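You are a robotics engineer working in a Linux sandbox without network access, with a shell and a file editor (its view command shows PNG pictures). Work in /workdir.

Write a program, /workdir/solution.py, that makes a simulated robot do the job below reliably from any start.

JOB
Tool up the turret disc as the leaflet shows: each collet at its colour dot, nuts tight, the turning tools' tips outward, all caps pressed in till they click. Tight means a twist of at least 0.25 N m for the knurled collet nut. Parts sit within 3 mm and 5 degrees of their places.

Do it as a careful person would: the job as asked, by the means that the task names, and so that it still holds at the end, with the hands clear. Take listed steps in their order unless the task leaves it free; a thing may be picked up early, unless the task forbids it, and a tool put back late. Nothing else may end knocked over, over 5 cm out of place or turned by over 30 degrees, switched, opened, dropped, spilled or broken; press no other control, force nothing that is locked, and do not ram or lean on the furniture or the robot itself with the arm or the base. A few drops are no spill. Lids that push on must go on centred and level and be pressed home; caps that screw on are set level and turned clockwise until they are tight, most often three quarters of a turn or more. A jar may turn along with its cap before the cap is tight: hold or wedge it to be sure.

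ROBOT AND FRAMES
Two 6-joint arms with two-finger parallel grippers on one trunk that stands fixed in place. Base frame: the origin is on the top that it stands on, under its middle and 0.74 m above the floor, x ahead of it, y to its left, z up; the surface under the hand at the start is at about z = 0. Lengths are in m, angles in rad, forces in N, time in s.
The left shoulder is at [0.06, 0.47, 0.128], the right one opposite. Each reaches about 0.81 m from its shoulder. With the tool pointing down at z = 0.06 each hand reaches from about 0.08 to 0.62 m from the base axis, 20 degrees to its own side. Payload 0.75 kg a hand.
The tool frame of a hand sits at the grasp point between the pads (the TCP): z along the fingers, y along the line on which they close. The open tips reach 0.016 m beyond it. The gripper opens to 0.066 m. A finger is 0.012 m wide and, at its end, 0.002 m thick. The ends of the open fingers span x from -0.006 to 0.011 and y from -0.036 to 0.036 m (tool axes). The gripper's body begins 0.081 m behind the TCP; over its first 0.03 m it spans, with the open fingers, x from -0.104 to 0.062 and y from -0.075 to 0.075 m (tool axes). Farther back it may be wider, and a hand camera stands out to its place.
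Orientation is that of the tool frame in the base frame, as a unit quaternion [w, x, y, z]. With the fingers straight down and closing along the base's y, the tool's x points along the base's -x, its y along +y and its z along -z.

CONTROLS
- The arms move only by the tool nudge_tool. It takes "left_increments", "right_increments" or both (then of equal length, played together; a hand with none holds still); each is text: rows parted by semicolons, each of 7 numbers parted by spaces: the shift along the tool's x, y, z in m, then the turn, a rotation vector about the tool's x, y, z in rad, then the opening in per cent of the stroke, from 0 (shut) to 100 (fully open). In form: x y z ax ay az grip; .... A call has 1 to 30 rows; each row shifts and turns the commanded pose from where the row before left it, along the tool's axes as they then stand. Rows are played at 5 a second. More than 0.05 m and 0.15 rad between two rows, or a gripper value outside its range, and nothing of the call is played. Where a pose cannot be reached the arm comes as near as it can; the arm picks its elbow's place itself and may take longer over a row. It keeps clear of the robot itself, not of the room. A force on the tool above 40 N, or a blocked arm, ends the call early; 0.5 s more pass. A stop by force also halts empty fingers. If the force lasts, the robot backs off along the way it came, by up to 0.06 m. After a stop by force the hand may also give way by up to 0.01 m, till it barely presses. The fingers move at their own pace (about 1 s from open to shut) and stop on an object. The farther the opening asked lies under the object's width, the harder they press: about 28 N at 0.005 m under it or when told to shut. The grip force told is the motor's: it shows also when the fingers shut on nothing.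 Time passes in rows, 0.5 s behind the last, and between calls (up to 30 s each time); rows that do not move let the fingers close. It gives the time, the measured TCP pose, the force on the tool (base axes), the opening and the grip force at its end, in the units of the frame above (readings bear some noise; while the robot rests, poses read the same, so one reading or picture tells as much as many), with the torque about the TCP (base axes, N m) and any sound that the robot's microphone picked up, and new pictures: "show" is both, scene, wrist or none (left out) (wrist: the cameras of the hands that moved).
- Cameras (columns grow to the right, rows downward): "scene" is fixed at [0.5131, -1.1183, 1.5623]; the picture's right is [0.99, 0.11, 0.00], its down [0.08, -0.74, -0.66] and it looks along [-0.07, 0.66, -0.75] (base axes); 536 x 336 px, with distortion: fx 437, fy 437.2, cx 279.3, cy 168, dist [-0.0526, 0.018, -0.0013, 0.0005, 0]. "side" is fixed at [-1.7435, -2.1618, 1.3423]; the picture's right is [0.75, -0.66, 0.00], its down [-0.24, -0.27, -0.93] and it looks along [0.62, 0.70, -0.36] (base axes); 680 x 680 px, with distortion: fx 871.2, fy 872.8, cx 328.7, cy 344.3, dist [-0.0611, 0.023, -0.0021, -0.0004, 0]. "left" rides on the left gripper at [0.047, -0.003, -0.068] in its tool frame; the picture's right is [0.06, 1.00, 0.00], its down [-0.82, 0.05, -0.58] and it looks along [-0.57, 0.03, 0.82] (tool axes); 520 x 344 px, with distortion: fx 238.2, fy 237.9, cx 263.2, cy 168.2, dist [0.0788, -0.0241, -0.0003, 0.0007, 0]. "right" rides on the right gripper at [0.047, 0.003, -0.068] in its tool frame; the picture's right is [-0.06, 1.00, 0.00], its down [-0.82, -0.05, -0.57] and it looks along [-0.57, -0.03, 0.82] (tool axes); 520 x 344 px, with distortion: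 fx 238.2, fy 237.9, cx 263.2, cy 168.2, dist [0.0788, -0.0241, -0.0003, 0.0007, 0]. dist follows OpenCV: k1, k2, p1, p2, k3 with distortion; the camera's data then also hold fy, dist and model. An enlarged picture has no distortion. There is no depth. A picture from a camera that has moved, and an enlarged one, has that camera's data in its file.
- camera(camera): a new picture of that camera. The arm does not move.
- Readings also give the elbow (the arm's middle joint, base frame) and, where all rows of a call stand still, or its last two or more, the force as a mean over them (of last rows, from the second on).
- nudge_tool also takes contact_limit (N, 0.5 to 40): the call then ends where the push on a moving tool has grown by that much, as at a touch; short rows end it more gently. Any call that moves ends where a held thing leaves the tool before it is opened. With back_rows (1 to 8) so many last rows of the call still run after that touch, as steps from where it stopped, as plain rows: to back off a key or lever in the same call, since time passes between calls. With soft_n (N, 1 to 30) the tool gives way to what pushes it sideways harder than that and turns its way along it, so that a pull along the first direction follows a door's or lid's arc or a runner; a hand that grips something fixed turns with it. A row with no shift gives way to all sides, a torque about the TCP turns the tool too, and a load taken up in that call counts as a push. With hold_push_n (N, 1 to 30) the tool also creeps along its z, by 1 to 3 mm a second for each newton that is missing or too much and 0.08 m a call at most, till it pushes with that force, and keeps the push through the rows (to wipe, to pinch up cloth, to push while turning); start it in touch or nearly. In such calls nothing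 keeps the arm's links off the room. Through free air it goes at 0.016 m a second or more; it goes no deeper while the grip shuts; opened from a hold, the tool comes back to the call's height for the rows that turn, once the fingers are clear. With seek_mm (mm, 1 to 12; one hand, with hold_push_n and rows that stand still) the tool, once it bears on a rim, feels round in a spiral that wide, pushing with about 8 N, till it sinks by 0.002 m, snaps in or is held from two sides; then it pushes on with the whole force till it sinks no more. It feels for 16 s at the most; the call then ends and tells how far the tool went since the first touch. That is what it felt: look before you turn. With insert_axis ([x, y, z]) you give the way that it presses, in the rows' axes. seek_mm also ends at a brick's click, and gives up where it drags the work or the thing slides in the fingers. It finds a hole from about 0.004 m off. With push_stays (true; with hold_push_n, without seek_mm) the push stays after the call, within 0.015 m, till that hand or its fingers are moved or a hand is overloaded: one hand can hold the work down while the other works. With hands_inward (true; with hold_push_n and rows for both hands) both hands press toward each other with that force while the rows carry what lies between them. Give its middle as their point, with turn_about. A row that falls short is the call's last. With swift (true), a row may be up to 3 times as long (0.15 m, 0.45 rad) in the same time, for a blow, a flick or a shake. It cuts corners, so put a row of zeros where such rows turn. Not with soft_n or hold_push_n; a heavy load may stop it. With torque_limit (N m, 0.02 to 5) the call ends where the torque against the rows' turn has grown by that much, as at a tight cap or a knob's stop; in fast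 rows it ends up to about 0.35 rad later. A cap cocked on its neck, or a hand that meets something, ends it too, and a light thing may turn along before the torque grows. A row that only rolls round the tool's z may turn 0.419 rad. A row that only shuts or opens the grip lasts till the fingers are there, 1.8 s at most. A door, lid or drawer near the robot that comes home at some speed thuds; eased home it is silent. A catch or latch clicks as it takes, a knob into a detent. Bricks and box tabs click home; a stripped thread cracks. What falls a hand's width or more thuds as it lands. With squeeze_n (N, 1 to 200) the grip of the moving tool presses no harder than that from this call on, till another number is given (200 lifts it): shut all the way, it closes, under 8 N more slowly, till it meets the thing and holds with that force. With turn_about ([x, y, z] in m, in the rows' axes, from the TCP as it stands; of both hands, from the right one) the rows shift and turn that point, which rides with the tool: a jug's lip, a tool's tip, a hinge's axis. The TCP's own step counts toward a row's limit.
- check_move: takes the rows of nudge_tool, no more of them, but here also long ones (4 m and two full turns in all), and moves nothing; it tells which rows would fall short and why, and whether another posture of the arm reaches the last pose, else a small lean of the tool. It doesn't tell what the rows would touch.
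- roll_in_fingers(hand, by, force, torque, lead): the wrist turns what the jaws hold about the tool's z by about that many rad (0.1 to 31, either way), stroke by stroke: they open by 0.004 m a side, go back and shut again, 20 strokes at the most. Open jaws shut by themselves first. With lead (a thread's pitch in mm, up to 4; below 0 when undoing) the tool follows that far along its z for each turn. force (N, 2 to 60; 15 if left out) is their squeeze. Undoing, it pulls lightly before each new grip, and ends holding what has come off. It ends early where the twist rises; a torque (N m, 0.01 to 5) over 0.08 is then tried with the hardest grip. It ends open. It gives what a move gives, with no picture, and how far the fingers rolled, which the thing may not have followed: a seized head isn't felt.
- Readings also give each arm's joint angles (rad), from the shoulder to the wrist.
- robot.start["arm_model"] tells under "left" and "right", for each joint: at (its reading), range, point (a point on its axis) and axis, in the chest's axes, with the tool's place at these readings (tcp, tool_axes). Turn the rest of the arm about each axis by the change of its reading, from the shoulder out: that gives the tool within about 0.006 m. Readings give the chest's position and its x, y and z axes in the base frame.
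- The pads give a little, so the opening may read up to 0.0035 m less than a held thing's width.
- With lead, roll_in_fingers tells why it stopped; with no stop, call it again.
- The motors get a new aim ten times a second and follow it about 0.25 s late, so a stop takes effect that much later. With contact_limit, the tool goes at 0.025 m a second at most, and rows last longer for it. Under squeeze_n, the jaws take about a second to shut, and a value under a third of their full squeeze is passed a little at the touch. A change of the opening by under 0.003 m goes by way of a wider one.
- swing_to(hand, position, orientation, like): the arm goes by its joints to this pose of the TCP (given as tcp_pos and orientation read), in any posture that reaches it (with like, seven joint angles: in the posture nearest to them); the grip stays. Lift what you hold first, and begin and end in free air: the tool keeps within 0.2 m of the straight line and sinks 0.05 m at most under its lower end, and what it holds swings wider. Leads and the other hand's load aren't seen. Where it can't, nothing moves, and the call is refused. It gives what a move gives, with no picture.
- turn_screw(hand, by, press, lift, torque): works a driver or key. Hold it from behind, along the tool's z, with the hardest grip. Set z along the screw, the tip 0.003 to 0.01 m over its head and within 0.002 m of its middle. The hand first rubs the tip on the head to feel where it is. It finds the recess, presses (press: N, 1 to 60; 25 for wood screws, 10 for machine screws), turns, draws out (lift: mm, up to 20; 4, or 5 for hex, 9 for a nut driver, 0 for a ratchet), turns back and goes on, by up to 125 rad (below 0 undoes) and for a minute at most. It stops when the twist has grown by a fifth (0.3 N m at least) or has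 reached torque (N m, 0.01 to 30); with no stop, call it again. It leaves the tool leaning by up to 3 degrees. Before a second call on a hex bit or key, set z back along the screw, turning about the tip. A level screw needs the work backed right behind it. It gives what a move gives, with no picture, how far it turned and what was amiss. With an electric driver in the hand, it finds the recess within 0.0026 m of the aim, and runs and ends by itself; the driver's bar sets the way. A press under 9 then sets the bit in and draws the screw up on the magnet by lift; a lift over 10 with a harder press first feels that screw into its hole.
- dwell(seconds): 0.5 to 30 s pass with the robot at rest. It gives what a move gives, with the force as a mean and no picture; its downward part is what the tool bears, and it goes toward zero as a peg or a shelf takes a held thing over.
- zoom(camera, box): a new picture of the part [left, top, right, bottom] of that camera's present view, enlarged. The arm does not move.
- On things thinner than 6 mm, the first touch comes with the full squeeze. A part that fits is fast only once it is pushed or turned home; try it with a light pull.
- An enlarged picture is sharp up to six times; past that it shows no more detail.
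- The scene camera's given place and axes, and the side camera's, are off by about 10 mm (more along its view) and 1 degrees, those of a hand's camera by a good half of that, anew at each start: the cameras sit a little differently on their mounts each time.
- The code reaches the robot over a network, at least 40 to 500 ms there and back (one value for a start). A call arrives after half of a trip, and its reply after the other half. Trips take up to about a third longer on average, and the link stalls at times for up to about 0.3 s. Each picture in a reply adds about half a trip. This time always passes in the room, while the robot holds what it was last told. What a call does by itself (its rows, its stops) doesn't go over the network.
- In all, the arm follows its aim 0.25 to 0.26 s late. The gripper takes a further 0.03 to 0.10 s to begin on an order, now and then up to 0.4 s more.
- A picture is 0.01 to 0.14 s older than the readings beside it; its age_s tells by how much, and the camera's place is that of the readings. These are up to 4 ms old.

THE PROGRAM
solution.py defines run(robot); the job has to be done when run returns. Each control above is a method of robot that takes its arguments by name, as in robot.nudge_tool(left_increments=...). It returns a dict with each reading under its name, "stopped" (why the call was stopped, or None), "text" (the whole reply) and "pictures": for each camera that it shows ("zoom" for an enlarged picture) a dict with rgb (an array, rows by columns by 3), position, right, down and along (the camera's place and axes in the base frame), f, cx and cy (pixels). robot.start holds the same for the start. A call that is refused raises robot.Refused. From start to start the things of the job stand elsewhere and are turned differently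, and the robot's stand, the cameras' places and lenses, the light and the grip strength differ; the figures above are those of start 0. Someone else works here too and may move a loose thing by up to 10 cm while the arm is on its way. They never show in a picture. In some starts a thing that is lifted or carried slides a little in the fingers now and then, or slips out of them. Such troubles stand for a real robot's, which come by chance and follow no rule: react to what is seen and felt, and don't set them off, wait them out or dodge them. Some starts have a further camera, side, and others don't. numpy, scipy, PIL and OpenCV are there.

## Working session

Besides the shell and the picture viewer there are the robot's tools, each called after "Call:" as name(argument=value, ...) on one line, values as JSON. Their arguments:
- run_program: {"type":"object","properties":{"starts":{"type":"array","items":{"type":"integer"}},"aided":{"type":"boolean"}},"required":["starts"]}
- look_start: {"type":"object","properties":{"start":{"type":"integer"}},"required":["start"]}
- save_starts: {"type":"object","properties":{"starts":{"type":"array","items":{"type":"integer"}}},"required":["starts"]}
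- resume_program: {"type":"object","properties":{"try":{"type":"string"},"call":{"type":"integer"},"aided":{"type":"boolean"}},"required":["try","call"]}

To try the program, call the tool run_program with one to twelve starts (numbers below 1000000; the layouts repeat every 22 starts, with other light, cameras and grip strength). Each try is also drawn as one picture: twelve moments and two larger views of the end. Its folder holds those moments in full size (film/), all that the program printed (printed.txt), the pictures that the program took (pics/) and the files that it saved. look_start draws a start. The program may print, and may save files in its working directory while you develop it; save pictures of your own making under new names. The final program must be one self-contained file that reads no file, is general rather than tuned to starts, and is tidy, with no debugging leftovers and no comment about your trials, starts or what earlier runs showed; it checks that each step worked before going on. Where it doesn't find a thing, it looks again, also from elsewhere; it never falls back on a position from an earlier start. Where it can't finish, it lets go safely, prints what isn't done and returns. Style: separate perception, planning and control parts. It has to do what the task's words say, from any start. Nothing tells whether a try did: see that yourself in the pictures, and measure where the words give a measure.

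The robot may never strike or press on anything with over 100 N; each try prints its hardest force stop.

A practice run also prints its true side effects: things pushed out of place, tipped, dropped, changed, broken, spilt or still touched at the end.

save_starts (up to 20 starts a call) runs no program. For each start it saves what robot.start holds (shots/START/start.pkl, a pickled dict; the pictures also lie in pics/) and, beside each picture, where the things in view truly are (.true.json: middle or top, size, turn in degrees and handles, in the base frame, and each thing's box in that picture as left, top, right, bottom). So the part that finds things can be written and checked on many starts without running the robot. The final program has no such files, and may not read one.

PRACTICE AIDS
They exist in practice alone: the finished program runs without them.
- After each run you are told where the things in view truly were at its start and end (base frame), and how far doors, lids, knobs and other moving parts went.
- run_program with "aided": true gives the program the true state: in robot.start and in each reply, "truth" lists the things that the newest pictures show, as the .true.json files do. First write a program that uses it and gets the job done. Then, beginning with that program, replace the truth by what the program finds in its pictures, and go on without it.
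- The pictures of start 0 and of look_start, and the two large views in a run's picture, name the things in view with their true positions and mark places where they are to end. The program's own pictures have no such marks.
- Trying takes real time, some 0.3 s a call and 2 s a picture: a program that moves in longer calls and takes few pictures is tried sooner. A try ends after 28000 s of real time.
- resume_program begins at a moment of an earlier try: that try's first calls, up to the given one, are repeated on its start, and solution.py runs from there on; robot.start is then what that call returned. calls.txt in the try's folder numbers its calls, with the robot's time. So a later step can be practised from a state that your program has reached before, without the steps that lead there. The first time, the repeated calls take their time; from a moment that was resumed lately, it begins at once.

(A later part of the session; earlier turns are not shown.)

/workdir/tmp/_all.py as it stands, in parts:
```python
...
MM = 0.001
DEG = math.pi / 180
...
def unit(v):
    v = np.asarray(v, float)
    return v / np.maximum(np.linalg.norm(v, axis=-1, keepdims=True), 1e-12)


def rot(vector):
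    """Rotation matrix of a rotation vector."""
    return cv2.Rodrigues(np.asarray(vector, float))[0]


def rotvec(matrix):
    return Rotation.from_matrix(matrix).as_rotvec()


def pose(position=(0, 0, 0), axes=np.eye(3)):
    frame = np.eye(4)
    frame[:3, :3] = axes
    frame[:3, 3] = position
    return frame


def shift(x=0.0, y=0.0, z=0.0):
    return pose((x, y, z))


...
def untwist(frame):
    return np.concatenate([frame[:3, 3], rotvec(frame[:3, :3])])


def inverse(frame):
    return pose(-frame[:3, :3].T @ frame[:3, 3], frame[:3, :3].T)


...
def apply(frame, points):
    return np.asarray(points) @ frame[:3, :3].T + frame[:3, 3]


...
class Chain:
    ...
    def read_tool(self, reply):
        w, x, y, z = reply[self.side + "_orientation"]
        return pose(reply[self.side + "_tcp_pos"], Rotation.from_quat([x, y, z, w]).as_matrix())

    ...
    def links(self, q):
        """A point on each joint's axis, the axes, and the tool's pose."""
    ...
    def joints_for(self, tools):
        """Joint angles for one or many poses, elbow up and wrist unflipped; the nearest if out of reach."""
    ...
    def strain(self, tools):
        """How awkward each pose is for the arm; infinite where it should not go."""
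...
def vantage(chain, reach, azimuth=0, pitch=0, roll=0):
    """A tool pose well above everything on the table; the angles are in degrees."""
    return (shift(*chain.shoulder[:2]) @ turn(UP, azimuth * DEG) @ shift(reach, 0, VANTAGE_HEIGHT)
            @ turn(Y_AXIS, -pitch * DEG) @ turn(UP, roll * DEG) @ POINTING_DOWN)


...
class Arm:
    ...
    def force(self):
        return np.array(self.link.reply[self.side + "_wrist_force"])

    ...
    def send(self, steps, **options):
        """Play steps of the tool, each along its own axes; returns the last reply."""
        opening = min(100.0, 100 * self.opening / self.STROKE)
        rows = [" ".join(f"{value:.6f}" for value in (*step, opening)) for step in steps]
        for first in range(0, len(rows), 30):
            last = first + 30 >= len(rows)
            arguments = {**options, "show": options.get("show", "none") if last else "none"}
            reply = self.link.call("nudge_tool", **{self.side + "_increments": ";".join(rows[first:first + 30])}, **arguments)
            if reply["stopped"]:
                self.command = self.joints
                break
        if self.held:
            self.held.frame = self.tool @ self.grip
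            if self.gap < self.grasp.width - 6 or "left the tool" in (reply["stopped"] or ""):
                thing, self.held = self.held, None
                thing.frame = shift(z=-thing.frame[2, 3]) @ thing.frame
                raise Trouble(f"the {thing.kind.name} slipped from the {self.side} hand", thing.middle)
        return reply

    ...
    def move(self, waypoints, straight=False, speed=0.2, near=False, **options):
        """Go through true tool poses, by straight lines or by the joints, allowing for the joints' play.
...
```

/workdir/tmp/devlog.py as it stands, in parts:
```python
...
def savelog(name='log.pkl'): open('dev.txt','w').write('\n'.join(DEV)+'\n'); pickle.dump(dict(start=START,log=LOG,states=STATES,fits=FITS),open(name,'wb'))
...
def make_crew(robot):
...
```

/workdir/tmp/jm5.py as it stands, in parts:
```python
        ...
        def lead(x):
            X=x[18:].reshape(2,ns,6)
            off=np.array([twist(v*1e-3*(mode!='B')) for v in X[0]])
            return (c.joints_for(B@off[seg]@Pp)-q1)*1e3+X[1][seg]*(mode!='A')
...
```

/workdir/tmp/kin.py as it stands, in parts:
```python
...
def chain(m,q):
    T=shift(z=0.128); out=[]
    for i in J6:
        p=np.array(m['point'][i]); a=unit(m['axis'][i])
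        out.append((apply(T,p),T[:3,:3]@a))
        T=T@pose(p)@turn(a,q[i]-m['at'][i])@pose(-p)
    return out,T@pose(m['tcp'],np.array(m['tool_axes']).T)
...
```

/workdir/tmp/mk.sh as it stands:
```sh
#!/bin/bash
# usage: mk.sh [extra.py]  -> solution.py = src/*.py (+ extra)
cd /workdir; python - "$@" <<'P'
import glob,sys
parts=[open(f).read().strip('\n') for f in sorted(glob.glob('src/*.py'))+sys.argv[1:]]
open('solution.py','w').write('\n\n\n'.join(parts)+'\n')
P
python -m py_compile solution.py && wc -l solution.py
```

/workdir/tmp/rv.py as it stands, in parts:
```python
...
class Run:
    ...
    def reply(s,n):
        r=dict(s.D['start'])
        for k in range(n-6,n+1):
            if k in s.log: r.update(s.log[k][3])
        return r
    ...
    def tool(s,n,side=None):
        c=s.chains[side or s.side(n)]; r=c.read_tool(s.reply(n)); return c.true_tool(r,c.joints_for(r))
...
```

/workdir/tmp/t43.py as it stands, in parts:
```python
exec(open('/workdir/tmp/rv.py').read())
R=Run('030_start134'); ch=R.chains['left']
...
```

```bash
cd /workdir; cut -c1-230 runs/031_start134/dev.txt | head -150
```

```text
[107] missing [] 217.7
[107] pick orange cap [442.6 336.2  47.3] up 1.0 l p0 h12 w52 c0.0 o66
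[110]  pre 0.73 [-0.2 -0.1 -0.4]
[115]  grabbed gap 50.7 [ 0.6 -0.1  1.  -0.4  0.7 -0.1]
[120] insert the orange cap in the middle l p0 h11 w52 c0.1 o66
[122]  held 0.61/151 [ 1.1  0.  -0.1] [ 0.2 -0.   0. ]
[123]  seat disc 0.55/261 [-0.3  0.   0.3]
[128]  lower True (0.3, 0) 0.5,0.3,9 -0.1,0.2,8 -0.1,-0.0,5 0.5,0.2,3 0.5,0.2,1
[129]     snap 
[135] pick blue cap [277.8 577.7  11.6] up 1.0 l p0 h14 w32 c0.0 o48
[137]  pre 0.85 [ 1.4  0.6 -0.4]
[142]  grabbed gap 30.3 [ 0.6 -0.3  1.6  0.7  0.4  0.2]
[146] insert the blue cap at station 3 l p0 h12 w32 c0.4 o48
[148]  held 0.63/84 [0.9 0.  1.5] [-0.2 -0.3 -0. ]
[149]  seat disc 0.55/124 [-1.   0.1 -0.1]
[152]  lower True (0.3, 0) -0.1,-0.5,8 -0.0,-0.4,4 -0.2,-0.4,2
[153]     snap 
[158] pick blue cap [224.9 311.3  12.2] up 1.0 l p0 h14 w32 c0.0 o48
[160]  pre 0.84 [-0.5  0.2 -0.3]
[166]  grabbed gap 30.7 [ 0.4 -0.2  1.1  0.5  0.9  0.4]
[169] insert the blue cap at station 6 l p0 h13 w32 c0.3 o48
[171]  held 0.63/84 [-0.8 -0.   1.3] [0.3 0.5 0. ]
[172]  seat disc 0.54/120 [ 1.4 -0.5 -0.6]
[178]  lower False (0.3, 0) 0.2,4.6,13 -0.3,0.4,11 0.4,-1.1,10 0.5,-1.2,10 0.6,-1.1,10(6) 0.6,-0.9,10
[182]  held 0.63/84 [ 0.3 -0.2 -0.7] [0.2 0.2 0. ]
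[183]  seat disc 0.59/128 [ 1.  -0.6 -0.5]
[191]  lower True (0.3, 0) 0.7,-0.5,17 0.2,0.0,12 0.1,-0.6,12 0.1,-0.4,11 0.0,0.4,7 0.3,-0.2,2
[193]     snap 
[199] pick blue cap [219.6 235.5  14.7] up -0.0 l p-110 h7 w18 c2.1 o34
[202]  pre 0.57 [-1.3  0.3  0.3]
[207]  grabbed gap 18.9 [-1.6  0.9  0.6  1.   0.3 -0.1]
[211] set down [425.3 750.7   7.9] up 0.5 l p-109 h9 w18 c1.4 o34
[214]  held 0.32/52 [-0.3 -0.1 -3.5] [ -0.  -25.2  -0.1]
[226] pick blue cap [420.4 761.8  13.4] up 0.5 l p9 h14 w32 c0.9 o48
[229]  pre 0.81 [-2.5  3.8 -0.4]
[235]  grabbed gap 30.3 [ 0.1  0.6  0.8 -0.2 -0.1  0.3]
[239] insert the blue cap at station 8 l p9 h13 w32 c0.4 o48
[241]  held 0.74/86 [-1.7  0.3  1.2] [ 0.1 -2.3  0. ]
[242]  seat disc 0.59/129 [0.5 0.  0. ]
[244]  lower True (0.3, 0) -0.9,0.2,6 -0.7,0.1,3
[246]     snap 
[252] pick collet holder [546.4 375.3  36.4] up 1.0 l p-9 h37 w46 c0.0 o62
[254]  pre 0.67 [ 0.3 -1.4 -0.6]
[259]  grabbed gap 45.9 [-0.5  0.2  0.   0.2 -0.   0.5]
[263] insert the collet holder at station 4 l p-10 h37 w46 c0.1 o62
[265]  held 0.58/207 [-0.3  0.5 -0.5] [ 0.5 -0.  -0.4]
[266]  seat disc 0.53/100 [-0.7 -0.2  0.4]
[279]  lower True (0.3, 0) 0.6,0.7,29 0.5,0.7,24 0.5,0.4,18 0.4,0.5,13 0.4,0.3,8 0.6,0.6,0 1.5,0.5,0 1.5,0.5,0(2) 1.9,0.4,-0 1.9,0.4,-0 2.1,0.4,-0(4) 2.1,0.5,-0(6) 2.1,0.5,-0
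[285]  done 0.60/223 h0.4 [ 0.2 -1. ] tilt 0.4
[285] pick collet holder [571.6 536.4  37.1] up 1.0 l p0 h37 w46 c0.0 o62
[287]  pre 0.61 [ 1.3 -0.  -0.8]
[293]  grabbed gap 45.9 [ 0.2  0.2  1.8 -0.   0.2 -0.4]
[298] insert the collet holder at station 2 l p0 h35 w46 c0.1 o62
[301]  held 0.43/202 [ 1.7 -0.8  0.8] [-0.5  0.4  0.3]
[302]  seat disc 0.60/114 [-0.6  1.  -0.3]
[316]  lower True (0.3, 0) -3.5,0.7,33 -2.7,1.4,32 -0.9,2.4,32 6.5,0.1,26 6.3,0.2,25 6.3,0.3,25 6.2,0.5,25 6.4,0.3,25 6.4,0.3,24 6.6,1.1,24(4) 7.2,1.2,20(8) 7.2,1.4,20 7.5,1.3,19(7) 7.4,1.4,19
[323]  done 0.20/201 h31.4 [0.2 0. ] tilt 0.4
[328]  done 0.18/497 h-0.0 [-0.2  0.3] tilt 0.7
[328] TROUBLE the collet holder is not in its seat
[369] pick collet holder [207.2 188.1  36.8] up 1.0 l p0 h38 w46 c0.0 o62
[372]  pre 0.61 [ 0.3  0.2 -0.3]
[377]  grabbed gap 45.9 [ 0.9 -1.1  1.8 -0.5  0.6  0.2]
[381] insert the collet holder at station 2 l p0 h37 w46 c0.2 o62
[382]      stopped in row 13 (left hand): the force on the tool passed its limit 
[382] TROUBLE the left arm was stopped on its way: stopped in row 13 (left hand): the force on the tool passed its limit at 41 N (the readings are from after the stop); the commanded pose is now the measured one
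[404] insert the collet holder at station 2 l p0 h37 w46 c2.1 o62
[407]  held 0.36/178 [-0.  -0.3  4.7] [  0.2 -12.9  -0.5]
[407] insert the collet holder at station 2 l p13 h42 w46 c0.8 o62
[409]  held 0.41/177 [5.3 0.2 0.5] [-0.1 24.9 -0.1]
[409] insert the collet holder at station 2 l p-11 h43 w46 c0.5 o62
[411]  held 0.56/211 [ 0.6  0.3 -0.7] [-0.3  0.5 -0.2]
[412]  seat disc 0.58/139 [-0.9  0.5  0.5]
[425]  lower True (0.3, 0) -1.3,0.6,31 0.5,0.6,30 2.9,0.1,29 5.7,0.1,28(3) 8.1,-0.7,27(4) 9.6,-1.0,26(6) 10.4,-0.9,26 14.8,-0.9,22(4) 19.4,-1.3,19(9) 19.6,-0.9,18 23.4,-1.0,14(5) 27.1,-0.9,10(6) 27.0,-0.7,8
[432]  done 0.14/240 h28.2 [-0.1  0. ] tilt 0.6
[437]  done 0.11/525 h16.6 [0.  0.1] tilt 0.3
[437] TROUBLE the collet holder is not in its seat
[476] pick collet holder [206.3  70.6  23.7] up 0.4 l p19 h40 w46 c0.8 o62
[479]  pre 0.53 [ 0.7  0.7 -0.2]
[484]  grabbed gap 45.9 [ 0.  -0.4 -0.1  0.3  0.5  0.1]
[490] insert the collet holder at station 2 l p20 h40 w46 c0.3 o62
[493]  held 0.45/152 [ 0.4 -0.4 -0.3] [-0.5  0.7  0. ]
[494]  seat disc 0.67/156 [-0.2  1.3 -0. ]
[499]  lower False (0.3, 0) 
[500]  held 0.50/162 [ 0.3 -0.2  0.1] [-0.2  0.5 -0.3]
[501]  seat disc 0.66/156 [-0.4  1.3 -0.4]
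[506]  lower False (0.3, 0) 
[507]  held 0.54/145 [-0.6 -0.4 -0.1] [-0.2 -1.6 -0.5]
[508]  seat disc 0.66/155 [-0.5  1.3 -0.3]
[513]  lower False (1.5, 0) 
[514]  held 0.54/149 [-0.1 -0.5 -0.1] [-0.1  0.  -0.4]
[515]  seat disc 0.67/156 [-0.5  1.2 -0.4]
[520]  lower False (-1.1, 0) 
[521]  held 0.55/162 [ 0.1 -0.6 -0.2] [-0.1 -0.6 -0.2]
[522]  seat disc 0.66/155 [-0.3  1.3 -0.3]
[528]  lower False (0.3, 1.3) 
[529]  held 0.46/143 [ 0.4  0.3 -0.7] [0.6 2.2 0.9]
[530]  seat disc 0.63/159 [-0.3  1.4 -0.2]
[536]  lower False (0.3, -1.3) 
[537]  held 0.43/159 [ 0.4  0.5 -0.1] [0.7 0.7 0.1]
[538]  seat disc 0.66/154 [-0.3  1.3 -0.2]
[543]  lower False (2.6, 0) 
[544]  held 0.46/158 [-0.   0.5 -0. ] [0.7 0.1 0.1]
[545]  seat disc 0.65/155 [-0.2  1.2 -0.2]
[550]  lower False (-2.3, 0) 
[550] TROUBLE the collet holder does not go in
[555] insert the collet holder at station 2 l p18 h38 w46 c2.3 o62
[558]  held 0.61/158 [-1.3 -0.3 -1.4] [-0.3 -0.2 -0. ]
[559]  seat disc 0.73/209 [ 0.4 -0.1 -0.3]
[566]  lower False (0.3, 0) 
[569]  held 0.30/126 [-0.2  0.2 -7.1] [  0.2 -26.8   0.1]
[569] insert the collet holder at station 2 l p45 h34 w46 c2.4 o62
[572]  held 0.29/137 [ 1.7 -0.4  0.2] [-0.  -0.7 -0.3]
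[573]  seat disc 0.63/180 [ 0.1  1.1 -0.5]
[578]  lower False (0.3, 0) 
[579]  held 0.33/143 [ 0.2 -0.6  4.2] [-0.1  2.9  0.1]
[580]  seat disc 0.66/179 [ 0.2  1.1 -0.5]
[586]  lower False (0.3, 0) 
[587]  held 0.77/127 [ 1.2 -0.4 -0.2] [-0.1  5.7 -0.4]
[587] insert the collet holder at station 2 l p37 h35 w46 c1.9 o62
[590]  held 0.62/141 [-0.3 -0.5 -0.6] [-0.3 -0.9 -0. ]
[591]  seat disc 0.82/88 [ 0.5 -0.2  0.6]
[597]  lower False (0.3, 0) 
[600]  held 0.32/156 [ 0.5 -0.3 -2. ] [ -0.1 -24.7  -0.3]
[600] insert the collet holder at station 2 l p63 h35 w46 c3.7 o62
[603]  held 0.24/189 [ 1.3 -0.3  0.8] [-0.1  0.1 -0.1]
[604]  seat disc 0.53/334 [ 0.4  1.1 -0.6]
[610]  lower False (0.3, 0) 
[611]  held 0.43/189 [ 1.7 -0.5 -1.5] [-0.4  0.6  0.2]
[612]  seat disc 0.53/323 [ 0.3  0.9 -0.8]
[617]  lower False (0.3, 0) 
[618]  held 0.59/187 [ 0.6 -0.7 -0.2] [-0.1  0.2  0.5]
[619]  seat disc 0.53/322 [ 0.4  1.1 -0.7]
[624]  lower False (1.5, 0) 
[625]  held 0.57/185 [ 0.1 -0.7 -0.1] [-0.  -0.2  0.5]
[626]  seat disc 0.52/327 [ 0.3  1.1 -0.6]
[632]  lower False (-1.1, 0) 
[633]  held 0.56/186 [ 0.3 -0.9  0.1] [-0.2 -0.8  0.5]
[634]  seat disc 0.51/327 [ 0.3  1.1 -0.9]
[639]  lower False (0.3, 1.3) 
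[640]  held 0.54/182 [ 0.2 -1.  -0.4] [-0.2 -0.3  0.5]
[641]  seat disc 0.50/329 [ 0.3  1.1 -0.8]
[646]  lower False (0.3, -1.3) 
[647]  held 0.56/183 [-0.  -0.7 -0.1] [-0.2 -0.9  0.8]
[648]  seat disc 0.53/313 [ 0.4  0.9 -0.8]
[653]  lower False (2.6, 0) 
[654]  held 0.58/185 [-0.3 -0.7  0.2] [-0.3 -0.1  0.8]
[655]  seat disc 0.53/321 [ 0.3  1.  -0.9]
[661]  lower False (-2.3, 0) 
[661] TROUBLE the collet holder does not go in
[661] insert the collet holder at station 2 l p64 h32 w46 c5.4 o62
```

```bash
cd /workdir; grep -v "seat \|held \| pre " runs/031_start136/dev.txt | cut -c1-230
```

```text
[110] missing [] 256.4
[110] pick orange cap [420.  291.7  47.3] up 1.0 l p0 h12 w52 c0.0 o66
[118]  grabbed gap 50.5 [-0.6  0.3  1.3 -0.2  0.5 -0.1]
[122] insert the orange cap in the middle l p0 h11 w52 c0.1 o66
[133]     snap 
[133]  lower True (0.3, 0) 0.8,-1.1,12 0.9,-1.1,12 0.3,-0.5,11 1.2,0.6,9 1.0,0.4,5 0.9,0.5,5 0.8,0.5,5(4) 0.7,0.2,-0(4)
[140] pick blue cap [189.7 306.6  12.1] up 1.0 l p-4 h14 w32 c0.0 o48
[148]  grabbed gap 30.2 [ 0.4  0.3  1.4  0.3 -0.2 -0. ]
[151] insert the blue cap at station 3 l p-5 h12 w32 c0.4 o48
[162]  lower True (0.3, 0) 0.6,-1.5,16 0.4,-1.9,14 1.1,-1.3,14 0.4,-0.4,13 0.1,-0.5,10 0.5,0.1,7 0.3,0.2,3
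[169]     snap 
[173] pick blue cap [ 53.4 295.9  13.5] up 1.0 l p0 h14 w32 c0.0 o48
[180]  grabbed gap 30.4 [-0.3 -0.2  1.3 -0.   0.6  0. ]
[184] insert the blue cap at station 6 l p0 h13 w32 c0.3 o48
[194]  lower False (0.3, 0) -1.2,2.8,12 0.3,-1.5,11 0.3,-1.8,11 0.6,-2.0,11 0.7,-2.0,11(5) 0.4,-1.7,10(9) 0.4,-1.2,10
[207]  lower True (0.3, 0) -1.2,3.7,16 -1.4,4.1,16 0.3,-1.8,14 -0.4,0.6,10 0.4,0.1,8 0.1,0.1,6 0.2,0.1,3
[209]     snap 
[216] pick blue cap [202.9 504.3  12.6] up 1.0 l p4 h14 w32 c0.1 o48
[223]  grabbed gap 30.2 [-0.7 -0.3  0.8  0.   0.2  0.4]
[227] insert the blue cap at station 8 l p5 h13 w32 c0.3 o48
[237]  lower True (0.3, 0) 0.0,-0.1,12 0.6,-0.2,10 1.1,-0.5,9 0.9,-0.4,9 0.2,-0.3,7(5) 0.2,-0.1,5(8) -0.5,-0.1,-3
[243]     snap 
[246] pick collet holder [558.7 373.3  37. ] up 1.0 l p-9 h39 w46 c0.0 o62
[256]  grabbed gap 45.8 [-0.2 -0.3 -0.2  0.3  0.4  0.4]
[260] insert the collet holder at station 4 l p-9 h39 w46 c0.1 o62
[274]  lower True (0.3, 0) -0.5,0.5,31 0.4,0.2,29 0.4,0.2,25 0.5,0.1,23 0.6,0.0,18 0.6,0.2,12 1.0,0.1,6 1.3,0.0,2(3) 1.9,-0.1,1(5) 2.3,-0.2,0(6) 2.3,-0.3,0(3)
[280]  done 0.58/230 h0.3 [ 0.3 -1. ] tilt 0.2
[280] pick collet holder [178.1 230.   36.5] up 1.0 l p0 h37 w46 c0.0 o62
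[288]  grabbed gap 45.8 [ 1.6 -0.3  2.4  0.2 -0.   0.2]
[291] insert the collet holder at station 2 l p0 h35 w46 c0.1 o62
[301]  lower False (0.3, 0) -0.3,-4.2,34 0.9,-1.1,33 1.0,-0.1,32 1.9,1.5,32 2.0,1.9,31 2.0,1.8,31(6) 1.3,0.6,30
[321]  lower True (0.3, 0) -2.4,-2.3,38 0.7,1.9,34 0.5,0.5,31 0.8,0.7,29 0.5,1.0,26 0.7,1.2,24 0.8,0.7,17 0.6,1.0,9 0.7,0.7,3 0.6,0.7,1 0.8,0.9,1(5) 0.9,0.9,1(7) 1.0,1.1,1
[327]  done 0.55/232 h0.1 [-0.8  0.1] tilt 0.7
[327] pick collet holder [210.  582.6  36.5] up 1.0 l p0 h37 w46 c0.0 o62
[335]  grabbed gap 45.8 [ 0.3 -0.2  1.  -0.2  0.7  0.3]
[339] insert the collet holder at station 7 l p0 h36 w46 c0.0 o62
[353]  lower False (0.3, 0) -4.3,-2.3,32 -2.2,-1.4,31 0.4,-0.8,30 4.7,1.3,27 6.6,0.9,26(2) 6.5,0.8,23(2) 7.4,0.7,22(9) 7.4,0.9,22(3) 7.2,0.8,22(8) 7.2,0.8,22(2)
[374]      stopped in row 1 (left hand): the force on the tool passed its limit a
[377]  lower True (0.3, 0) -6.0,-3.0,34 -2.7,-0.5,36 1.0,-0.1,36 1.1,0.1,36 1.8,0.5,36 2.0,0.7,36 -0.3,-0.9,33 -0.4,-0.9,33 -0.4,-0.7,32 1.2,1.1,31 0.7,1.2,31 1.5,1.1,30 2.7,0.2,21 3.0,0.5,21(2) 3.9,0.5,20 3.8,0.5,20 4.4,0.7,19(8)
[383]  done 0.63/240 h-0.5 [0. 0.] tilt 0.1
[383] pick turning holder [477.  181.1  37. ] up 1.0 l p0 h51 w32 c0.0 o48
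[391] TROUBLE the fingers shut to 46 mm on the turning holder
[414] pick turning holder [475.9 180.4  37.3] up 1.0 l p0 h51 w32 c0.1 o48
[422]  grabbed gap 31.6 [-0.3 -0.3  1.4  0.   0.1  0.1]
[427] insert the turning holder at station 5 l p0 h50 w32 c0.1 o48
[443]  lower True (0.3, 0) -2.1,-1.5,32 0.3,0.3,28 0.2,0.1,25 0.3,0.1,23 0.3,0.1,16 0.3,-0.1,11 0.3,0.0,5 0.8,0.4,1 0.5,0.4,-0 0.6,0.5,-0 1.1,0.8,-0(3) 1.2,0.9,-0(5) 1.1,0.9,-0
[449]  done 0.60/192 h1.2 [0.1 0. ] tilt 0.5
[449] pick turning holder [420.  549.4  37. ] up 1.0 l p0 h52 w32 c0.0 o48
[456]  grabbed gap 31.6 [-1.3 -0.9  0.9  0.1  0.1 -0.4]
[460] insert the turning holder at station 1 l p0 h51 w32 c0.0 o48
[475]  lower False (0.3, 0) -3.0,-2.2,32 0.4,-1.3,32 2.6,-1.1,31 5.0,-0.3,30 7.3,-0.7,30(4) 13.4,-0.5,27(6) 12.5,-0.6,25 12.8,-0.6,25(6) 12.9,-0.6,25 13.0,-0.7,25(8) 13.0,-0.7,25
[492]      stopped in row 1 (left hand): the force on the tool passed its limit a
[495]  lower False (0.3, 0) -3.3,-0.5,33 -2.0,-1.5,33 -1.4,-1.3,33 1.0,-0.2,33 1.0,0.7,32 1.7,0.7,32 3.5,-0.0,26 3.4,-0.2,25 3.4,-0.2,24 4.9,-0.0,24 6.3,0.5,23 6.9,0.4,23 6.7,0.4,23 7.2,0.2,23(8) 7.2,0.2,23
[517]  lower True (1.5, 0) -3.3,0.7,36 -2.3,-1.5,36 1.8,-0.7,34 1.7,-0.8,34 1.0,-0.2,33 1.7,0.0,32 1.1,-0.0,31 0.8,0.1,24 0.8,-0.1,18 0.7,0.0,10 0.8,-0.1,2 0.8,-0.2,1 1.0,-0.1,1(3) 1.1,-0.0,1(6) 1.2,-0.2,1
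[522]  done 0.66/200 h0.7 [-0.7  0.3] tilt 0.5
[522] pick red collet [359.6 -79.   37.1] up 1.0 r p-9 h27 w25 c0.0 o41
[531]  grabbed gap 23.8 [-1.  -0.3  2.2  0.6  1.4 -0. ]
[536] insert the red collet at station 2 r p-8 h25 w25 c0.5 o41
[553]  lower True (0.3, 0) -1.0,0.3,27 -0.3,0.1,27 0.6,-0.2,28 2.2,-0.2,25 0.3,0.7,22 1.5,0.4,19 0.8,0.6,15 0.6,0.6,9 0.6,0.6,3 1.1,0.2,1 1.2,0.2,1(3) 1.4,0.1,1(7) 1.4,-0.0,1(3)
[560]  done 0.72/154 h-0.0 [-0.4 -0.2] tilt 0.2
[560] pick yellow collet [ 348.1 -153.7   36.9] up 1.0 r p29 h28 w25 c0.2 o41
[568]  grabbed gap 24.1 [-0.1 -0.4  1.1  0.1 -0.3 -0.1]
[572] insert the yellow collet at station 4 r p29 h27 w25 c1.3 o41
[590]  lower True (0.3, 0) -0.5,-1.2,29 -0.6,-1.1,27 0.7,0.0,26 0.7,0.2,24(3) 0.0,0.6,19 0.0,0.5,16 -0.1,-0.0,6 0.1,-0.0,-0(3) -0.2,0.1,-0(3) -0.4,0.3,-0(4) -0.6,0.4,-0(7) -0.5,0.4,-0(4)
[597]  done 0.31/158 h-0.3 [-0.  -0.4] tilt 0.6
[597] pick green collet [ 337.4 -227.9   36.9] up 1.0 r p50 h29 w25 c0.5 o41
[606]  grabbed gap 23.5 [ 0.6 -0.9  0.5  0.  -0.2 -0.2]
[609] set down [-44.9 108.7  10.7] up 0.1 r p49 h30 w25 c0.5 o41
[609] TROUBLE the right arm has no clear way
[609] set down [-44.9 -88.7  10.7] up 0.1 r p49 h30 w25 c0.7 o41
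[609] TROUBLE the right arm has no clear way
[609] set down [-28.7 215.1  10.7] up 0.1 r p49 h30 w25 c0.7 o41
[624] pick green collet [-20.  203.4  11.9] up 0.1 l p50 h29 w25 c0.9 o41
[624] TROUBLE the right arm has no clear way
[628] pick green collet [-20.  203.4  11.9] up 0.1 l p70 h31 w25 c0.6 o41
[637]  grabbed gap 23.5 [ 0.   1.2  0.8  0.3 -0.7 -0.1]
[641] insert the green collet at station 7 l p69 h31 w25 c3.4 o41
[661]  lower True (0.3, 0) -0.8,-1.4,25 -0.8,-1.4,23 -0.9,-1.0,19 -0.5,-0.4,15 -0.1,0.4,7 1.0,1.1,0 0.4,1.4,-0 -1.0,1.3,-1 -1.2,1.2,-1 -1.6,1.3,-1(2) -1.7,1.8,-1(4) -2.0,1.8,-1(5) -2.0,1.8,-1(4)
[668]  done 0.60/156 h-0.9 [0.4 0.8] tilt 0.8
[668] pick spot drill [428.  -68.3  36.2] up 1.0 r p-14 h45 w8 c0.0 o24
[677]  grabbed gap 6.4 [-0.9  0.2 -0.2 -0.1  0.5  0.2]
[682] insert the spot drill at station 2 r p-14 h45 w8 c0.1 o24
[705]  lower True (0.3, 0) 1.1,-0.6,40 -0.1,-0.4,39 -0.3,0.4,36 0.2,1.9,36 0.3,1.9,36 0.6,1.1,37 0.2,-0.6,37 1.6,-0.5,37 0.2,-0.6,33 -0.0,-0.4,29 0.1,-0.4,27 -0.1,-0.4,21 0.2,-0.1,12 0.1,-0.2,6 0.5,-0.3,1 1.3,-0.5,1 2.8,-0.2,1(3) 
[711]  done 0.45/44 h0.2 [ 0.3 -0. ] tilt 0.1
[711] pick twist drill [ 421.  -115.4   41.1] up 1.0 r p29 h51 w10 c0.3 o26
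[718]  grabbed gap 8.7 [-0.7 -0.9  2.1 -0.8  0.3 -0.9]
[723] insert the twist drill at station 4 r p30 h49 w10 c1.0 o26
[723] TROUBLE the right arm has no clear way
[723] insert the twist drill at station 4 r p30 h49 w10 c1.0 o26
[723] TROUBLE the right arm has no clear way
[723] insert the twist drill at station 4 r p30 h49 w10 c3.0 o26
[723] TROUBLE the right arm has no clear way
[723] insert the twist drill at station 4 r p30 h49 w10 c3.0 o26
[723] TROUBLE the right arm has no clear way
[723] insert the twist drill at station 4 r p30 h49 w10 c5.0 o26
[723] TROUBLE the right arm has no clear way
[723] insert the twist drill at station 4 r p30 h49 w10 c5.0 o26
[723] TROUBLE the right arm has no clear way
[723] insert the twist drill at station 4 r p30 h49 w10 c7.0 o26
[723] TROUBLE the right arm has no clear way
[723] insert the twist drill at station 4 r p30 h49 w10 c7.0 o26
[723] TROUBLE the right arm has no clear way
[723] insert the twist drill at station 4 r p30 h49 w10 c9.0 o26
[723] TROUBLE the right arm has no clear way
```

```bash
cd /workdir; cat > tmp/t44.py <<'P'
exec(open('/workdir/tmp/rv.py').read())
np.set_printoptions(precision=1,suppress=True,linewidth=200)
R=Run(sys.argv[1]); a,b=int(sys.argv[2]),int(sys.argv[3]); side=sys.argv[4] if len(sys.argv)>4 else 'left'; ch=R.chains[side]
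prev=None; ref=R.tool(b,side)
for k in range(a,b+1):
    c=R.log[k]; r=R.reply(k); rows=c[2].get(side+'_increments',''); T=R.tool(k,side); q=ch.joints_for(ch.read_tool(r))
    M=np.eye(4)
    for x in rows.split(';') if rows else []:
        v=np.array(x.split(),float); M=M@pose(v[:3],rot(v[3:6]))
    if prev is not None:
        print(k,c[1][:5],'%2d'%len(rows.split(';')),'cmd',prev[0][:3,:3]@M[:3,3]*1000,prev[0][:3,:3]@rotvec(M[:3,:3])/DEG,'got',(T-prev[0])[:3,3]*1000,rotvec(T[:3,:3]@prev[0][:3,:3].T)/DEG,'dq',(q-prev[1])*1000,'pos',T[:3,3]*1000,'F',np.array(r[side+'_wrist_force']),c[3].get('stopped') or '')
    prev=T,q
print(q/DEG)
P
python tmp/t44.py 031_start136 338 378
```

```text
339 nudge  1 cmd [-0.6 -0.7  6.5] [0. 0. 0.] got [-0.7 -0.3  6.4] [ 0.  0. -0.] dq [  0.5 -15.7 -12.5   0.4  28.2   0.6] pos [212.  584.3  91.4] F [  1.8   0.5 -11.2] 
340 nudge 30 cmd [  97.9 -371.9   42.1] [  -7.    -1.2 -135.6] got [ 112.5 -355.1   45.4] [  -2.     1.8 -135.2] dq [-1378.7   502.5  -669.2     0.8   182.4   982.9] pos [324.5 229.2 136.8] F [-5.5  5.6 -6.1] 
341 nudge  5 cmd [-15.5 -16.2 -26.8] [ 0.6  1.  -5.9] got [-12.1 -22.  -18.1] [-0.   0.4 -6.4] dq [-65.5  41.8   9.4  -2.8 -47.5  47. ] pos [312.4 207.2 118.7] F [ 0.1  0.7 -1.9] 
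342 zoom  1 cmd [0. 0. 0.] [0. 0. 0.] got [0. 0. 0.] [0. 0. 0.] dq [0. 0. 0. 0. 0. 0.] pos [312.4 207.2 118.7] F [ 0.1  0.7 -1.9] 
343 camer  1 cmd [0. 0. 0.] [0. 0. 0.] got [0. 0. 0.] [0. 0. 0.] dq [0. 0. 0. 0. 0. 0.] pos [312.4 207.2 118.7] F [ 0.1  0.7 -1.9] 
344 nudge  1 cmd [ 3.1 -2.8 -4.5] [-2.2 -0.9  1.6] got [ 2.6 -2.7 -6.7] [-1.7 -0.9  1.4] dq [  5.3  -0.9  24.3 -10.1 -55.9 -15.5] pos [315.  204.5 112. ] F [ 1.9 -1.4 -2. ] 
345 nudge  1 cmd [ 0.   0.3 -5. ] [0. 0. 0.] got [ 0.9 -1.6 -0.5] [-0.5 -0.2  0.2] dq [ 0.7  0.9  0.3 -4.1 -9.4 -0.4] pos [315.9 202.9 111.5] F [ 0.7 -1.3 12.9] 
346 nudge  1 cmd [ 0.   0.2 -5. ] [0. 0. 0.] got [ 0.2 -1.8 -0.9] [-0.7 -0.6 -0.1] dq [ -2.3  -4.4   8.9  -1.8 -20.7   0.3] pos [316.  201.1 110.7] F [ 4.6 -3.  11.9] 
347 nudge  1 cmd [ 0.1  0.2 -5. ] [0. 0. 0.] got [ 1.8 -3.7 -3. ] [-0.7 -0.5 -0. ] dq [ -2.3   7.    1.6  -1.8 -22.7  -1. ] pos [317.9 197.4 107.7] F [ 2.6 -4.1 17.7] 
348 nudge  1 cmd [ 0.1  0.1 -3.8] [0. 0. 0.] got [-0.6 -1.5 -0.8] [-0.5 -0.3 -0. ] dq [ -3.2  -3.    7.2  -1.8 -14.4  -2.1] pos [317.2 195.9 106.8] F [ 1.  -5.  19.5] 
349 nudge  1 cmd [ 0.1  0.  -3. ] [0. 0. 0.] got [ 0.1 -0.  -3. ] [ 0.2  0.2 -0.2] dq [ 0.3  6.4  2.2 -0.4 -4.5  3.6] pos [317.3 195.9 103.9] F [ 1.9 -3.3 22.8] 
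350 nudge  1 cmd [ 0.2  0.1 -8. ] [0. 0. 0.] got [-0.2 -0.5 -1.4] [-0.4 -0.2  0.3] dq [ -0.6  -2.3   8.6  -1.9 -14.4  -5. ] pos [317.1 195.3 102.4] F [-2.6  1.1 34.1] 
351 nudge  1 cmd [-1.6 -3.5  8.8] [0. 0. 0.] got [ 0.2 -0.1 -0.2] [ 0.2 -0.   0.2] dq [-0.9  2.1 -2.2  2.3  2.1 -4.7] pos [317.3 195.3 102.2] F [-3.1  2.8 14.1] 
352 nudge  1 cmd [ 0.3  0.1 -8. ] [0. 0. 0.] got [ 0.   0.  -0.1] [0.2 0.2 0. ] dq [ 0.1  2.5 -3.1 -0.1  4.6  0.1] pos [317.3 195.3 102.2] F [-4.1  3.4 31.6] 
353 nudge  1 cmd [-0.3 -0.4  7.7] [0. 0. 0.] got [-0. -0. -0.] [-0.  -0.   0.1] dq [-0.  -0.   0.1  0.  -0.1 -1.5] pos [317.3 195.3 102.2] F [-4.6  4.1 15.9] 
354 nudge  2 cmd [ 2.9  2.2 27.4] [-0.1 -0.4 -0.4] got [-0.9  6.2  7.3] [ 2.3  1.5 -0.6] dq [  5.2   3.4 -31.4   9.5  74.7  12.2] pos [316.4 201.5 109.5] F [-2.2 -0.2 -5.6] 
355 nudge  1 cmd [ 1.4 -1.4 15.9] [0. 0. 0.] got [ 2.4  1.6 12. ] [0.8 0.7 0.2] dq [  7.5  -0.8 -41.2   0.1  60.2   4.4] pos [318.8 203.1 121.4] F [-0.9  1.3 -9.7] 
356 nudge  1 cmd [-0.9 -2.4  5.9] [0. 0. 0.] got [ 0.5 -0.5  4.9] [0.2 0.2 0.1] dq [  0.1  -0.4 -16.6   0.1  21.   -2. ] pos [319.3 202.6 126.4] F [  2.   -0.5 -10.6] 
357 nudge  1 cmd [-1.5 -1.6  1. ] [0. 0. 0.] got [-1.6 -2.   1. ] [-0. -0.  0.] dq [-6.7 -0.  -3.5 -0.1  3.3 -6.8] pos [317.8 200.6 127.4] F [  0.6  -0.6 -10. ] 
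358 zoom  1 cmd [0. 0. 0.] [0. 0. 0.] got [0. 0. 0.] [0. 0. 0.] dq [0. 0. 0. 0. 0. 0.] pos [317.8 200.6 127.4] F [  0.6  -0.6 -10. ] 
359 camer  1 cmd [0. 0. 0.] [0. 0. 0.] got [0. 0. 0.] [0. 0. 0.] dq [0. 0. 0. 0. 0. 0.] pos [317.8 200.6 127.4] F [  0.6  -0.6 -10. ] 
360 nudge  1 cmd [ -2.1   7.9 -19.4] [-4.8  0.3 -1.1] got [ -2.4   5.4 -15.7] [-4.8  0.1 -1.4] dq [  38.   -35.1  102.8  -65.1 -124.1   87.9] pos [315.4 206.  111.7] F [ 7.8 -7.  -5.3] 
361 nudge  1 cmd [ 3.1 -6.3 -1. ] [0. 0. 0.] got [ 2.  -2.7  2.5] [-0.6 -0.6 -0.1] dq [-1.5 -1.3 -7.1 -0.3 -5.6  1.4] pos [317.4 203.3 114.2] F [-4.7  5.9 -6.5] 
362 nudge  1 cmd [ 0.6 -3.  -0.7] [0. 0. 0.] got [ 0.5 -3.6  0.1] [-0.2 -0.   0. ] dq [-5.1  7.5 -9.9 -1.9 -0.  -4.5] pos [317.9 199.7 114.3] F [-6.7  6.2 -5.4] 
363 nudge  1 cmd [ 0.2  0.8 -0.5] [0. 0. 0.] got [ 0.2 -0.1  0.1] [0. 0. 0.] dq [ 0.2  0.5 -1.1  0.   0.5  0.1] pos [318.1 199.6 114.4] F [-3.4  3.2 -3.3] 
364 nudge  1 cmd [ 0.   0.9 -0.4] [0. 0. 0.] got [ 0.3 -0.6 -0. ] [-0.1 -0.1  0.1] dq [-0.6  0.7 -0.8 -0.1 -2.1 -1.9] pos [318.4 199.  114.4] F [-2.1  2.3 -3.7] 
365 nudge  1 cmd [-0.3  1.6 -0.4] [0. 0. 0.] got [ 0.1 -0.1 -0.3] [-0.1 -0.1 -0. ] dq [-0.  -0.4  1.7 -0.2 -3.3  0.3] pos [318.5 198.9 114.1] F [ 2.8 -3.7 -1.1] 
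366 nudge  1 cmd [-0.5  1.7 -0.4] [0. 0. 0.] got [-1.3  2.1 -3.3] [ 0.2  0.2 -0.1] dq [ 1.6  0.3 11.2 -0.3 -5.1  4. ] pos [317.2 201.  110.8] F [ 4.2 -4.  -2.8] 
367 nudge  1 cmd [ 1.  -0.6 -0.5] [0. 0. 0.] got [-0.   0.1 -0.1] [-0.  0. -0.] dq [ 0.2 -0.1  0.5 -0.  -0.4  0.2] pos [317.1 201.1 110.7] F [ 1.1 -2.6 -3.7] 
368 nudge  1 cmd [ 1.  -0.7 -0.6] [0. 0. 0.] got [ 0.1  0.1 -0.1] [-0.1 -0.1  0. ] dq [ 0.4 -1.1  1.8 -0.2 -2.7  0.6] pos [317.2 201.2 110.6] F [-1.7  1.8 -3.8] 
369 nudge  1 cmd [-0.   0.3 -5. ] [0. 0. 0.] got [ 1.6 -1.3 -1.1] [-0.3 -0.3  0.1] dq [  0.5   2.8   0.7  -0.6 -11.5   0. ] pos [318.8 199.8 109.5] F [-3.7  2.7  1.9] 
370 nudge  1 cmd [ 0.   0.3 -5. ] [0. 0. 0.] got [ 0.1  0.5 -0.5] [0.  0.  0.1] dq [ 1.1 -0.2  2.1 -0.  -1.8 -0.1] pos [318.9 200.3 109. ] F [-2.3  3.1 13.4] 
371 nudge  1 cmd [ 0.   0.3 -5. ] [0. 0. 0.] got [-0.2 -0.4 -0.4] [-0.5 -0.2  0.1] dq [  1.2  -3.7   6.6  -5.1 -10.7   2.6] pos [318.7 199.9 108.6] F [-5.9  6.6 20.2] 
372 nudge  1 cmd [ 0.   0.2 -5. ] [0. 0. 0.] got [-0.8 -1.1 -8.9] [-0.   0.2 -0.1] dq [ -2.4  13.5  14.5  -3.6 -26.    1.8] pos [318.  198.8  99.7] F [-4.5  4.6 13.7] 
373 nudge  1 cmd [ 0.   0.4 -8. ] [0. 0. 0.] got [-0.   0.1 -0.4] [-0.4 -0.4  0.2] dq [  0.1  -5.5   9.3  -0.7 -13.9  -1.5] pos [317.9 198.8  99.3] F [-9.2  8.5 28.8] 
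374 nudge  1 cmd [ 0.1  0.3 -8. ] [0. 0. 0.] got [ 0.  -0.4 -1.3] [-0.5  0.  -0. ] dq [  2.7  -0.6   6.   -7.8 -10.7   7.1] pos [317.9 198.4  98. ] F [0.  0.4 0.8] stopped in row 1 (left hand): the force on the tool passed its limit at 40 N (the readings are from after the stop); the commanded pose is now the measured one
375 nudge  1 cmd [ 0.1  0.3 -8. ] [0. 0. 0.] got [-0.1  0.2 -0.1] [-0.2 -0.2  0.1] dq [ 0.2 -2.9  4.4 -0.4 -5.6 -0.6] pos [317.8 198.6  97.9] F [-2.8  1.6 15.7] 
376 nudge  1 cmd [ 0.1  0.3 -8. ] [0. 0. 0.] got [ 0.1 -0.  -0.8] [-0.7 -0.1  0.1] dq [  3.6  -4.2   9.2  -8.2 -14.4   5.7] pos [317.9 198.6  97.1] F [-7.9  8.4 29.2] 
377 nudge  1 cmd [-2.2  1.6  8.1] [0. 0. 0.] got [-0.  -0.   0.1] [-0.1 -0.1  0.1] dq [-0.  -1.4  1.6 -0.2 -2.4 -1.2] pos [317.9 198.6  97.2] F [-0.1  0.5 11.9] 
378 nudge  1 cmd [0. 0. 0.] [0. 0. 0.] got [-0.2  0.5  0.1] [-0.1  0.1  0.1] dq [ 1.7 -1.5  1.8 -2.3  0.1  1.4] pos [317.7 199.1  97.3] F [-3.3  2.9 -1.6] 
[-43.6   4.7 110.1  -7.6  59.2  47.7]
```

```bash
cd /workdir; cat > tmp/e13.py <<'P'
def urge(arm,change):
    before=arm.chain.links(arm.command)[2]; arm.command=arm.command+change
    return arm.send([untwist(inverse(before)@arm.chain.links(arm.command)[2])])
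def solve(arm,foot,spot):
    P,A,_=arm.chain.links(arm.joints); p=apply(arm.tool,foot); J=np.cross(A[:3],p-P[:3]).T
    d=np.linalg.solve(J,spot-p); n=unit(np.cross(J[:,0],J[:,1]))
    return d,np.array([np.linalg.norm(J[:,0]),abs(J[2,1]),abs(J[:,2]@n)])
def taus(arm):
    P,A,T=arm.chain.links(arm.joints); M=np.array(arm.link.reply[arm.side+'_wrist_torque'])
    return -np.einsum('ij,ij->i',A,M+np.cross(T[:3,3]-P,arm.force))
OUT=[]
def descend(arm,T,var):
    n0=CALLS[0]; rows=[]; foot=np.array([0,0,.04]); spot=apply(T,foot)
    def log(tag): d,l=solve(arm,foot,spot); rows.append((tag,d*l,arm.joints,arm.command.copy(),taus(arm),apply(arm.tool,foot)-spot))
    arm.move([shift(z=.010)@T],straight=True,speed=.07); log('m')
    first=True
    for k in range(12):
        d,l=solve(arm,foot,spot); lead=arm.command-arm.joints; change=np.zeros(6)
        if first: change[3:]=-lead[3:]*.7
        off=np.abs(d*l)>(.45*MM,1,.55*MM)
        if not off.any() and not (first and var!='I'): break
        for j in (0,2):
            way=np.sign(d[j])
            if off[j]:
                share=.7 if var!='H' else .4
                change[j]=d[j]*(.8 if var!='H' else 1)+way*max(0,share*arm.PLAY[j]-way*lead[j])
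            elif abs(lead[j])>.5*arm.PLAY[j]: change[j]=-lead[j]+np.sign(lead[j])*.4*arm.PLAY[j]
        urge(arm,change); first=False; log('a')
    n1=CALLS[0]
    for k in range(8):
        d,l=solve(arm,foot,spot); h=d[1]*l[1]; lead=arm.command-arm.joints; change=np.zeros(6)
        if h<-3.5*MM: break
        change[1]=max(h-1.5*MM,2*MM)/l[1]+max(0,.7*arm.PLAY[1]-lead[1])
        if k==0 and var=='I' and first: change[[0,2,3,4,5]]=-lead[[0,2,3,4,5]]*.7
        urge(arm,change); log('p')
    OUT.append((var,n1-n0,CALLS[0]-n1,rows,T))
def run(robot):
    crew,_=make_crew(robot); arm=crew.arms[0]; ch=arm.chain; rng=np.random.default_rng(int(robot.start['left_tcp_pos'][0]*1e4))
    for trial in range(10):
        while True:
            lean=rng.choice([0,0,10,25,40])*DEG; az=rng.uniform(0,6.28)
            T=shift(z=-.15)@vantage(ch,rng.uniform(.25,.55),rng.uniform(-50,-25),0,rng.uniform(-60,60))
            T=pose(T[:3,3],rot(np.array([np.cos(az),np.sin(az),0])*lean)@T[:3,:3])
            if ch.strain(T)<1.5 and ch.strain(shift(z=.06)@T)<2: break
        for var in 'GHI':
            away=shift(*rng.uniform(-.03,.03,2),.06)@T
            if not np.isfinite(ch.strain(away)): away=shift(z=.05)@T
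            arm.move([away,shift(z=.028)@T]); descend(arm,T,var)
    pickle.dump(OUT,open('out.pkl','wb')); savelog()
P
tmp/mk.sh tmp/devlog.py tmp/e13.py
```

```text
2803 solution.py
```

Call:
run_program(starts=[134])

```text
start 134: the program ran to its end; ended at 326 s after 341 calls; force stops 0; side effects: none; picture: runs/032_start134/film.png
truly, at the start (base frame, m): collet holder middle [0.551, 0.37, 0.037], turned -135.0 degrees; red collet middle [0.411, -0.119, 0.038], turned -72.0 degrees; gold spot drill middle [0.467, -0.078, 0.037], turned -72.0 degrees; collet holder middle [0.577, 0.532, 0.037], turned -146.0 degrees; yellow collet middle [0.434, -0.19, 0.038], turned -72.0 degrees; black twist drill middle [0.482, -0.124, 0.042], turned -72.0 degrees; collet holder middle [0.212, 0.186, 0.037], turned -2.0 degrees; green collet middle [0.457, -0.261, 0.038], turned -72.0 degrees; silver reamer middle [0.497, -0.17, 0.041], turned -72.0 degrees; turning holder middle [0.112, 0.249, 0.037], turned -118.0 degrees; black facing tool middle [0.503, -0.218, 0.039], turned -72.0 degrees; turning holder middle [0.247, 0.434, 0.023], turned -122.0 degrees; silver threading tool middle [0.519, -0.264, 0.039], turned -72.0 degrees; knurled collet nut middle [0.283, -0.006, 0.013], turned 79.0 degrees; knurled collet nut middle [0.223, -0.078, 0.013], turned 31.0 degrees; knurled collet nut middle [0.324, -0.26, 0.013], turned -10.0 degrees
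truly, at the end (base frame, m): collet holder middle [0.551, 0.37, 0.037], turned -135.0 degrees; red collet middle [0.411, -0.119, 0.038], turned -72.0 degrees; gold spot drill middle [0.467, -0.078, 0.037], turned -72.0 degrees; collet holder middle [0.577, 0.532, 0.037], turned -146.0 degrees; yellow collet middle [0.434, -0.19, 0.038], turned -72.0 degrees; black twist drill middle [0.482, -0.124, 0.042], turned -72.0 degrees; collet holder middle [0.212, 0.186, 0.037], turned -2.0 degrees; green collet middle [0.457, -0.261, 0.038], turned -72.0 degrees; silver reamer middle [0.497, -0.17, 0.041], turned -72.0 degrees; turning holder middle [0.112, 0.249, 0.037], turned -118.0 degrees; black facing tool middle [0.503, -0.218, 0.039], turned -72.0 degrees; turning holder middle [0.247, 0.434, 0.023], turned -122.0 degrees; silver threading tool middle [0.519, -0.264, 0.039], turned -72.0 degrees; knurled collet nut middle [0.283, -0.006, 0.013], turned 79.0 degrees; knurled collet nut middle [0.223, -0.078, 0.013], turned 31.0 degrees; knurled collet nut middle [0.324, -0.26, 0.013], turned -10.0 degrees
```

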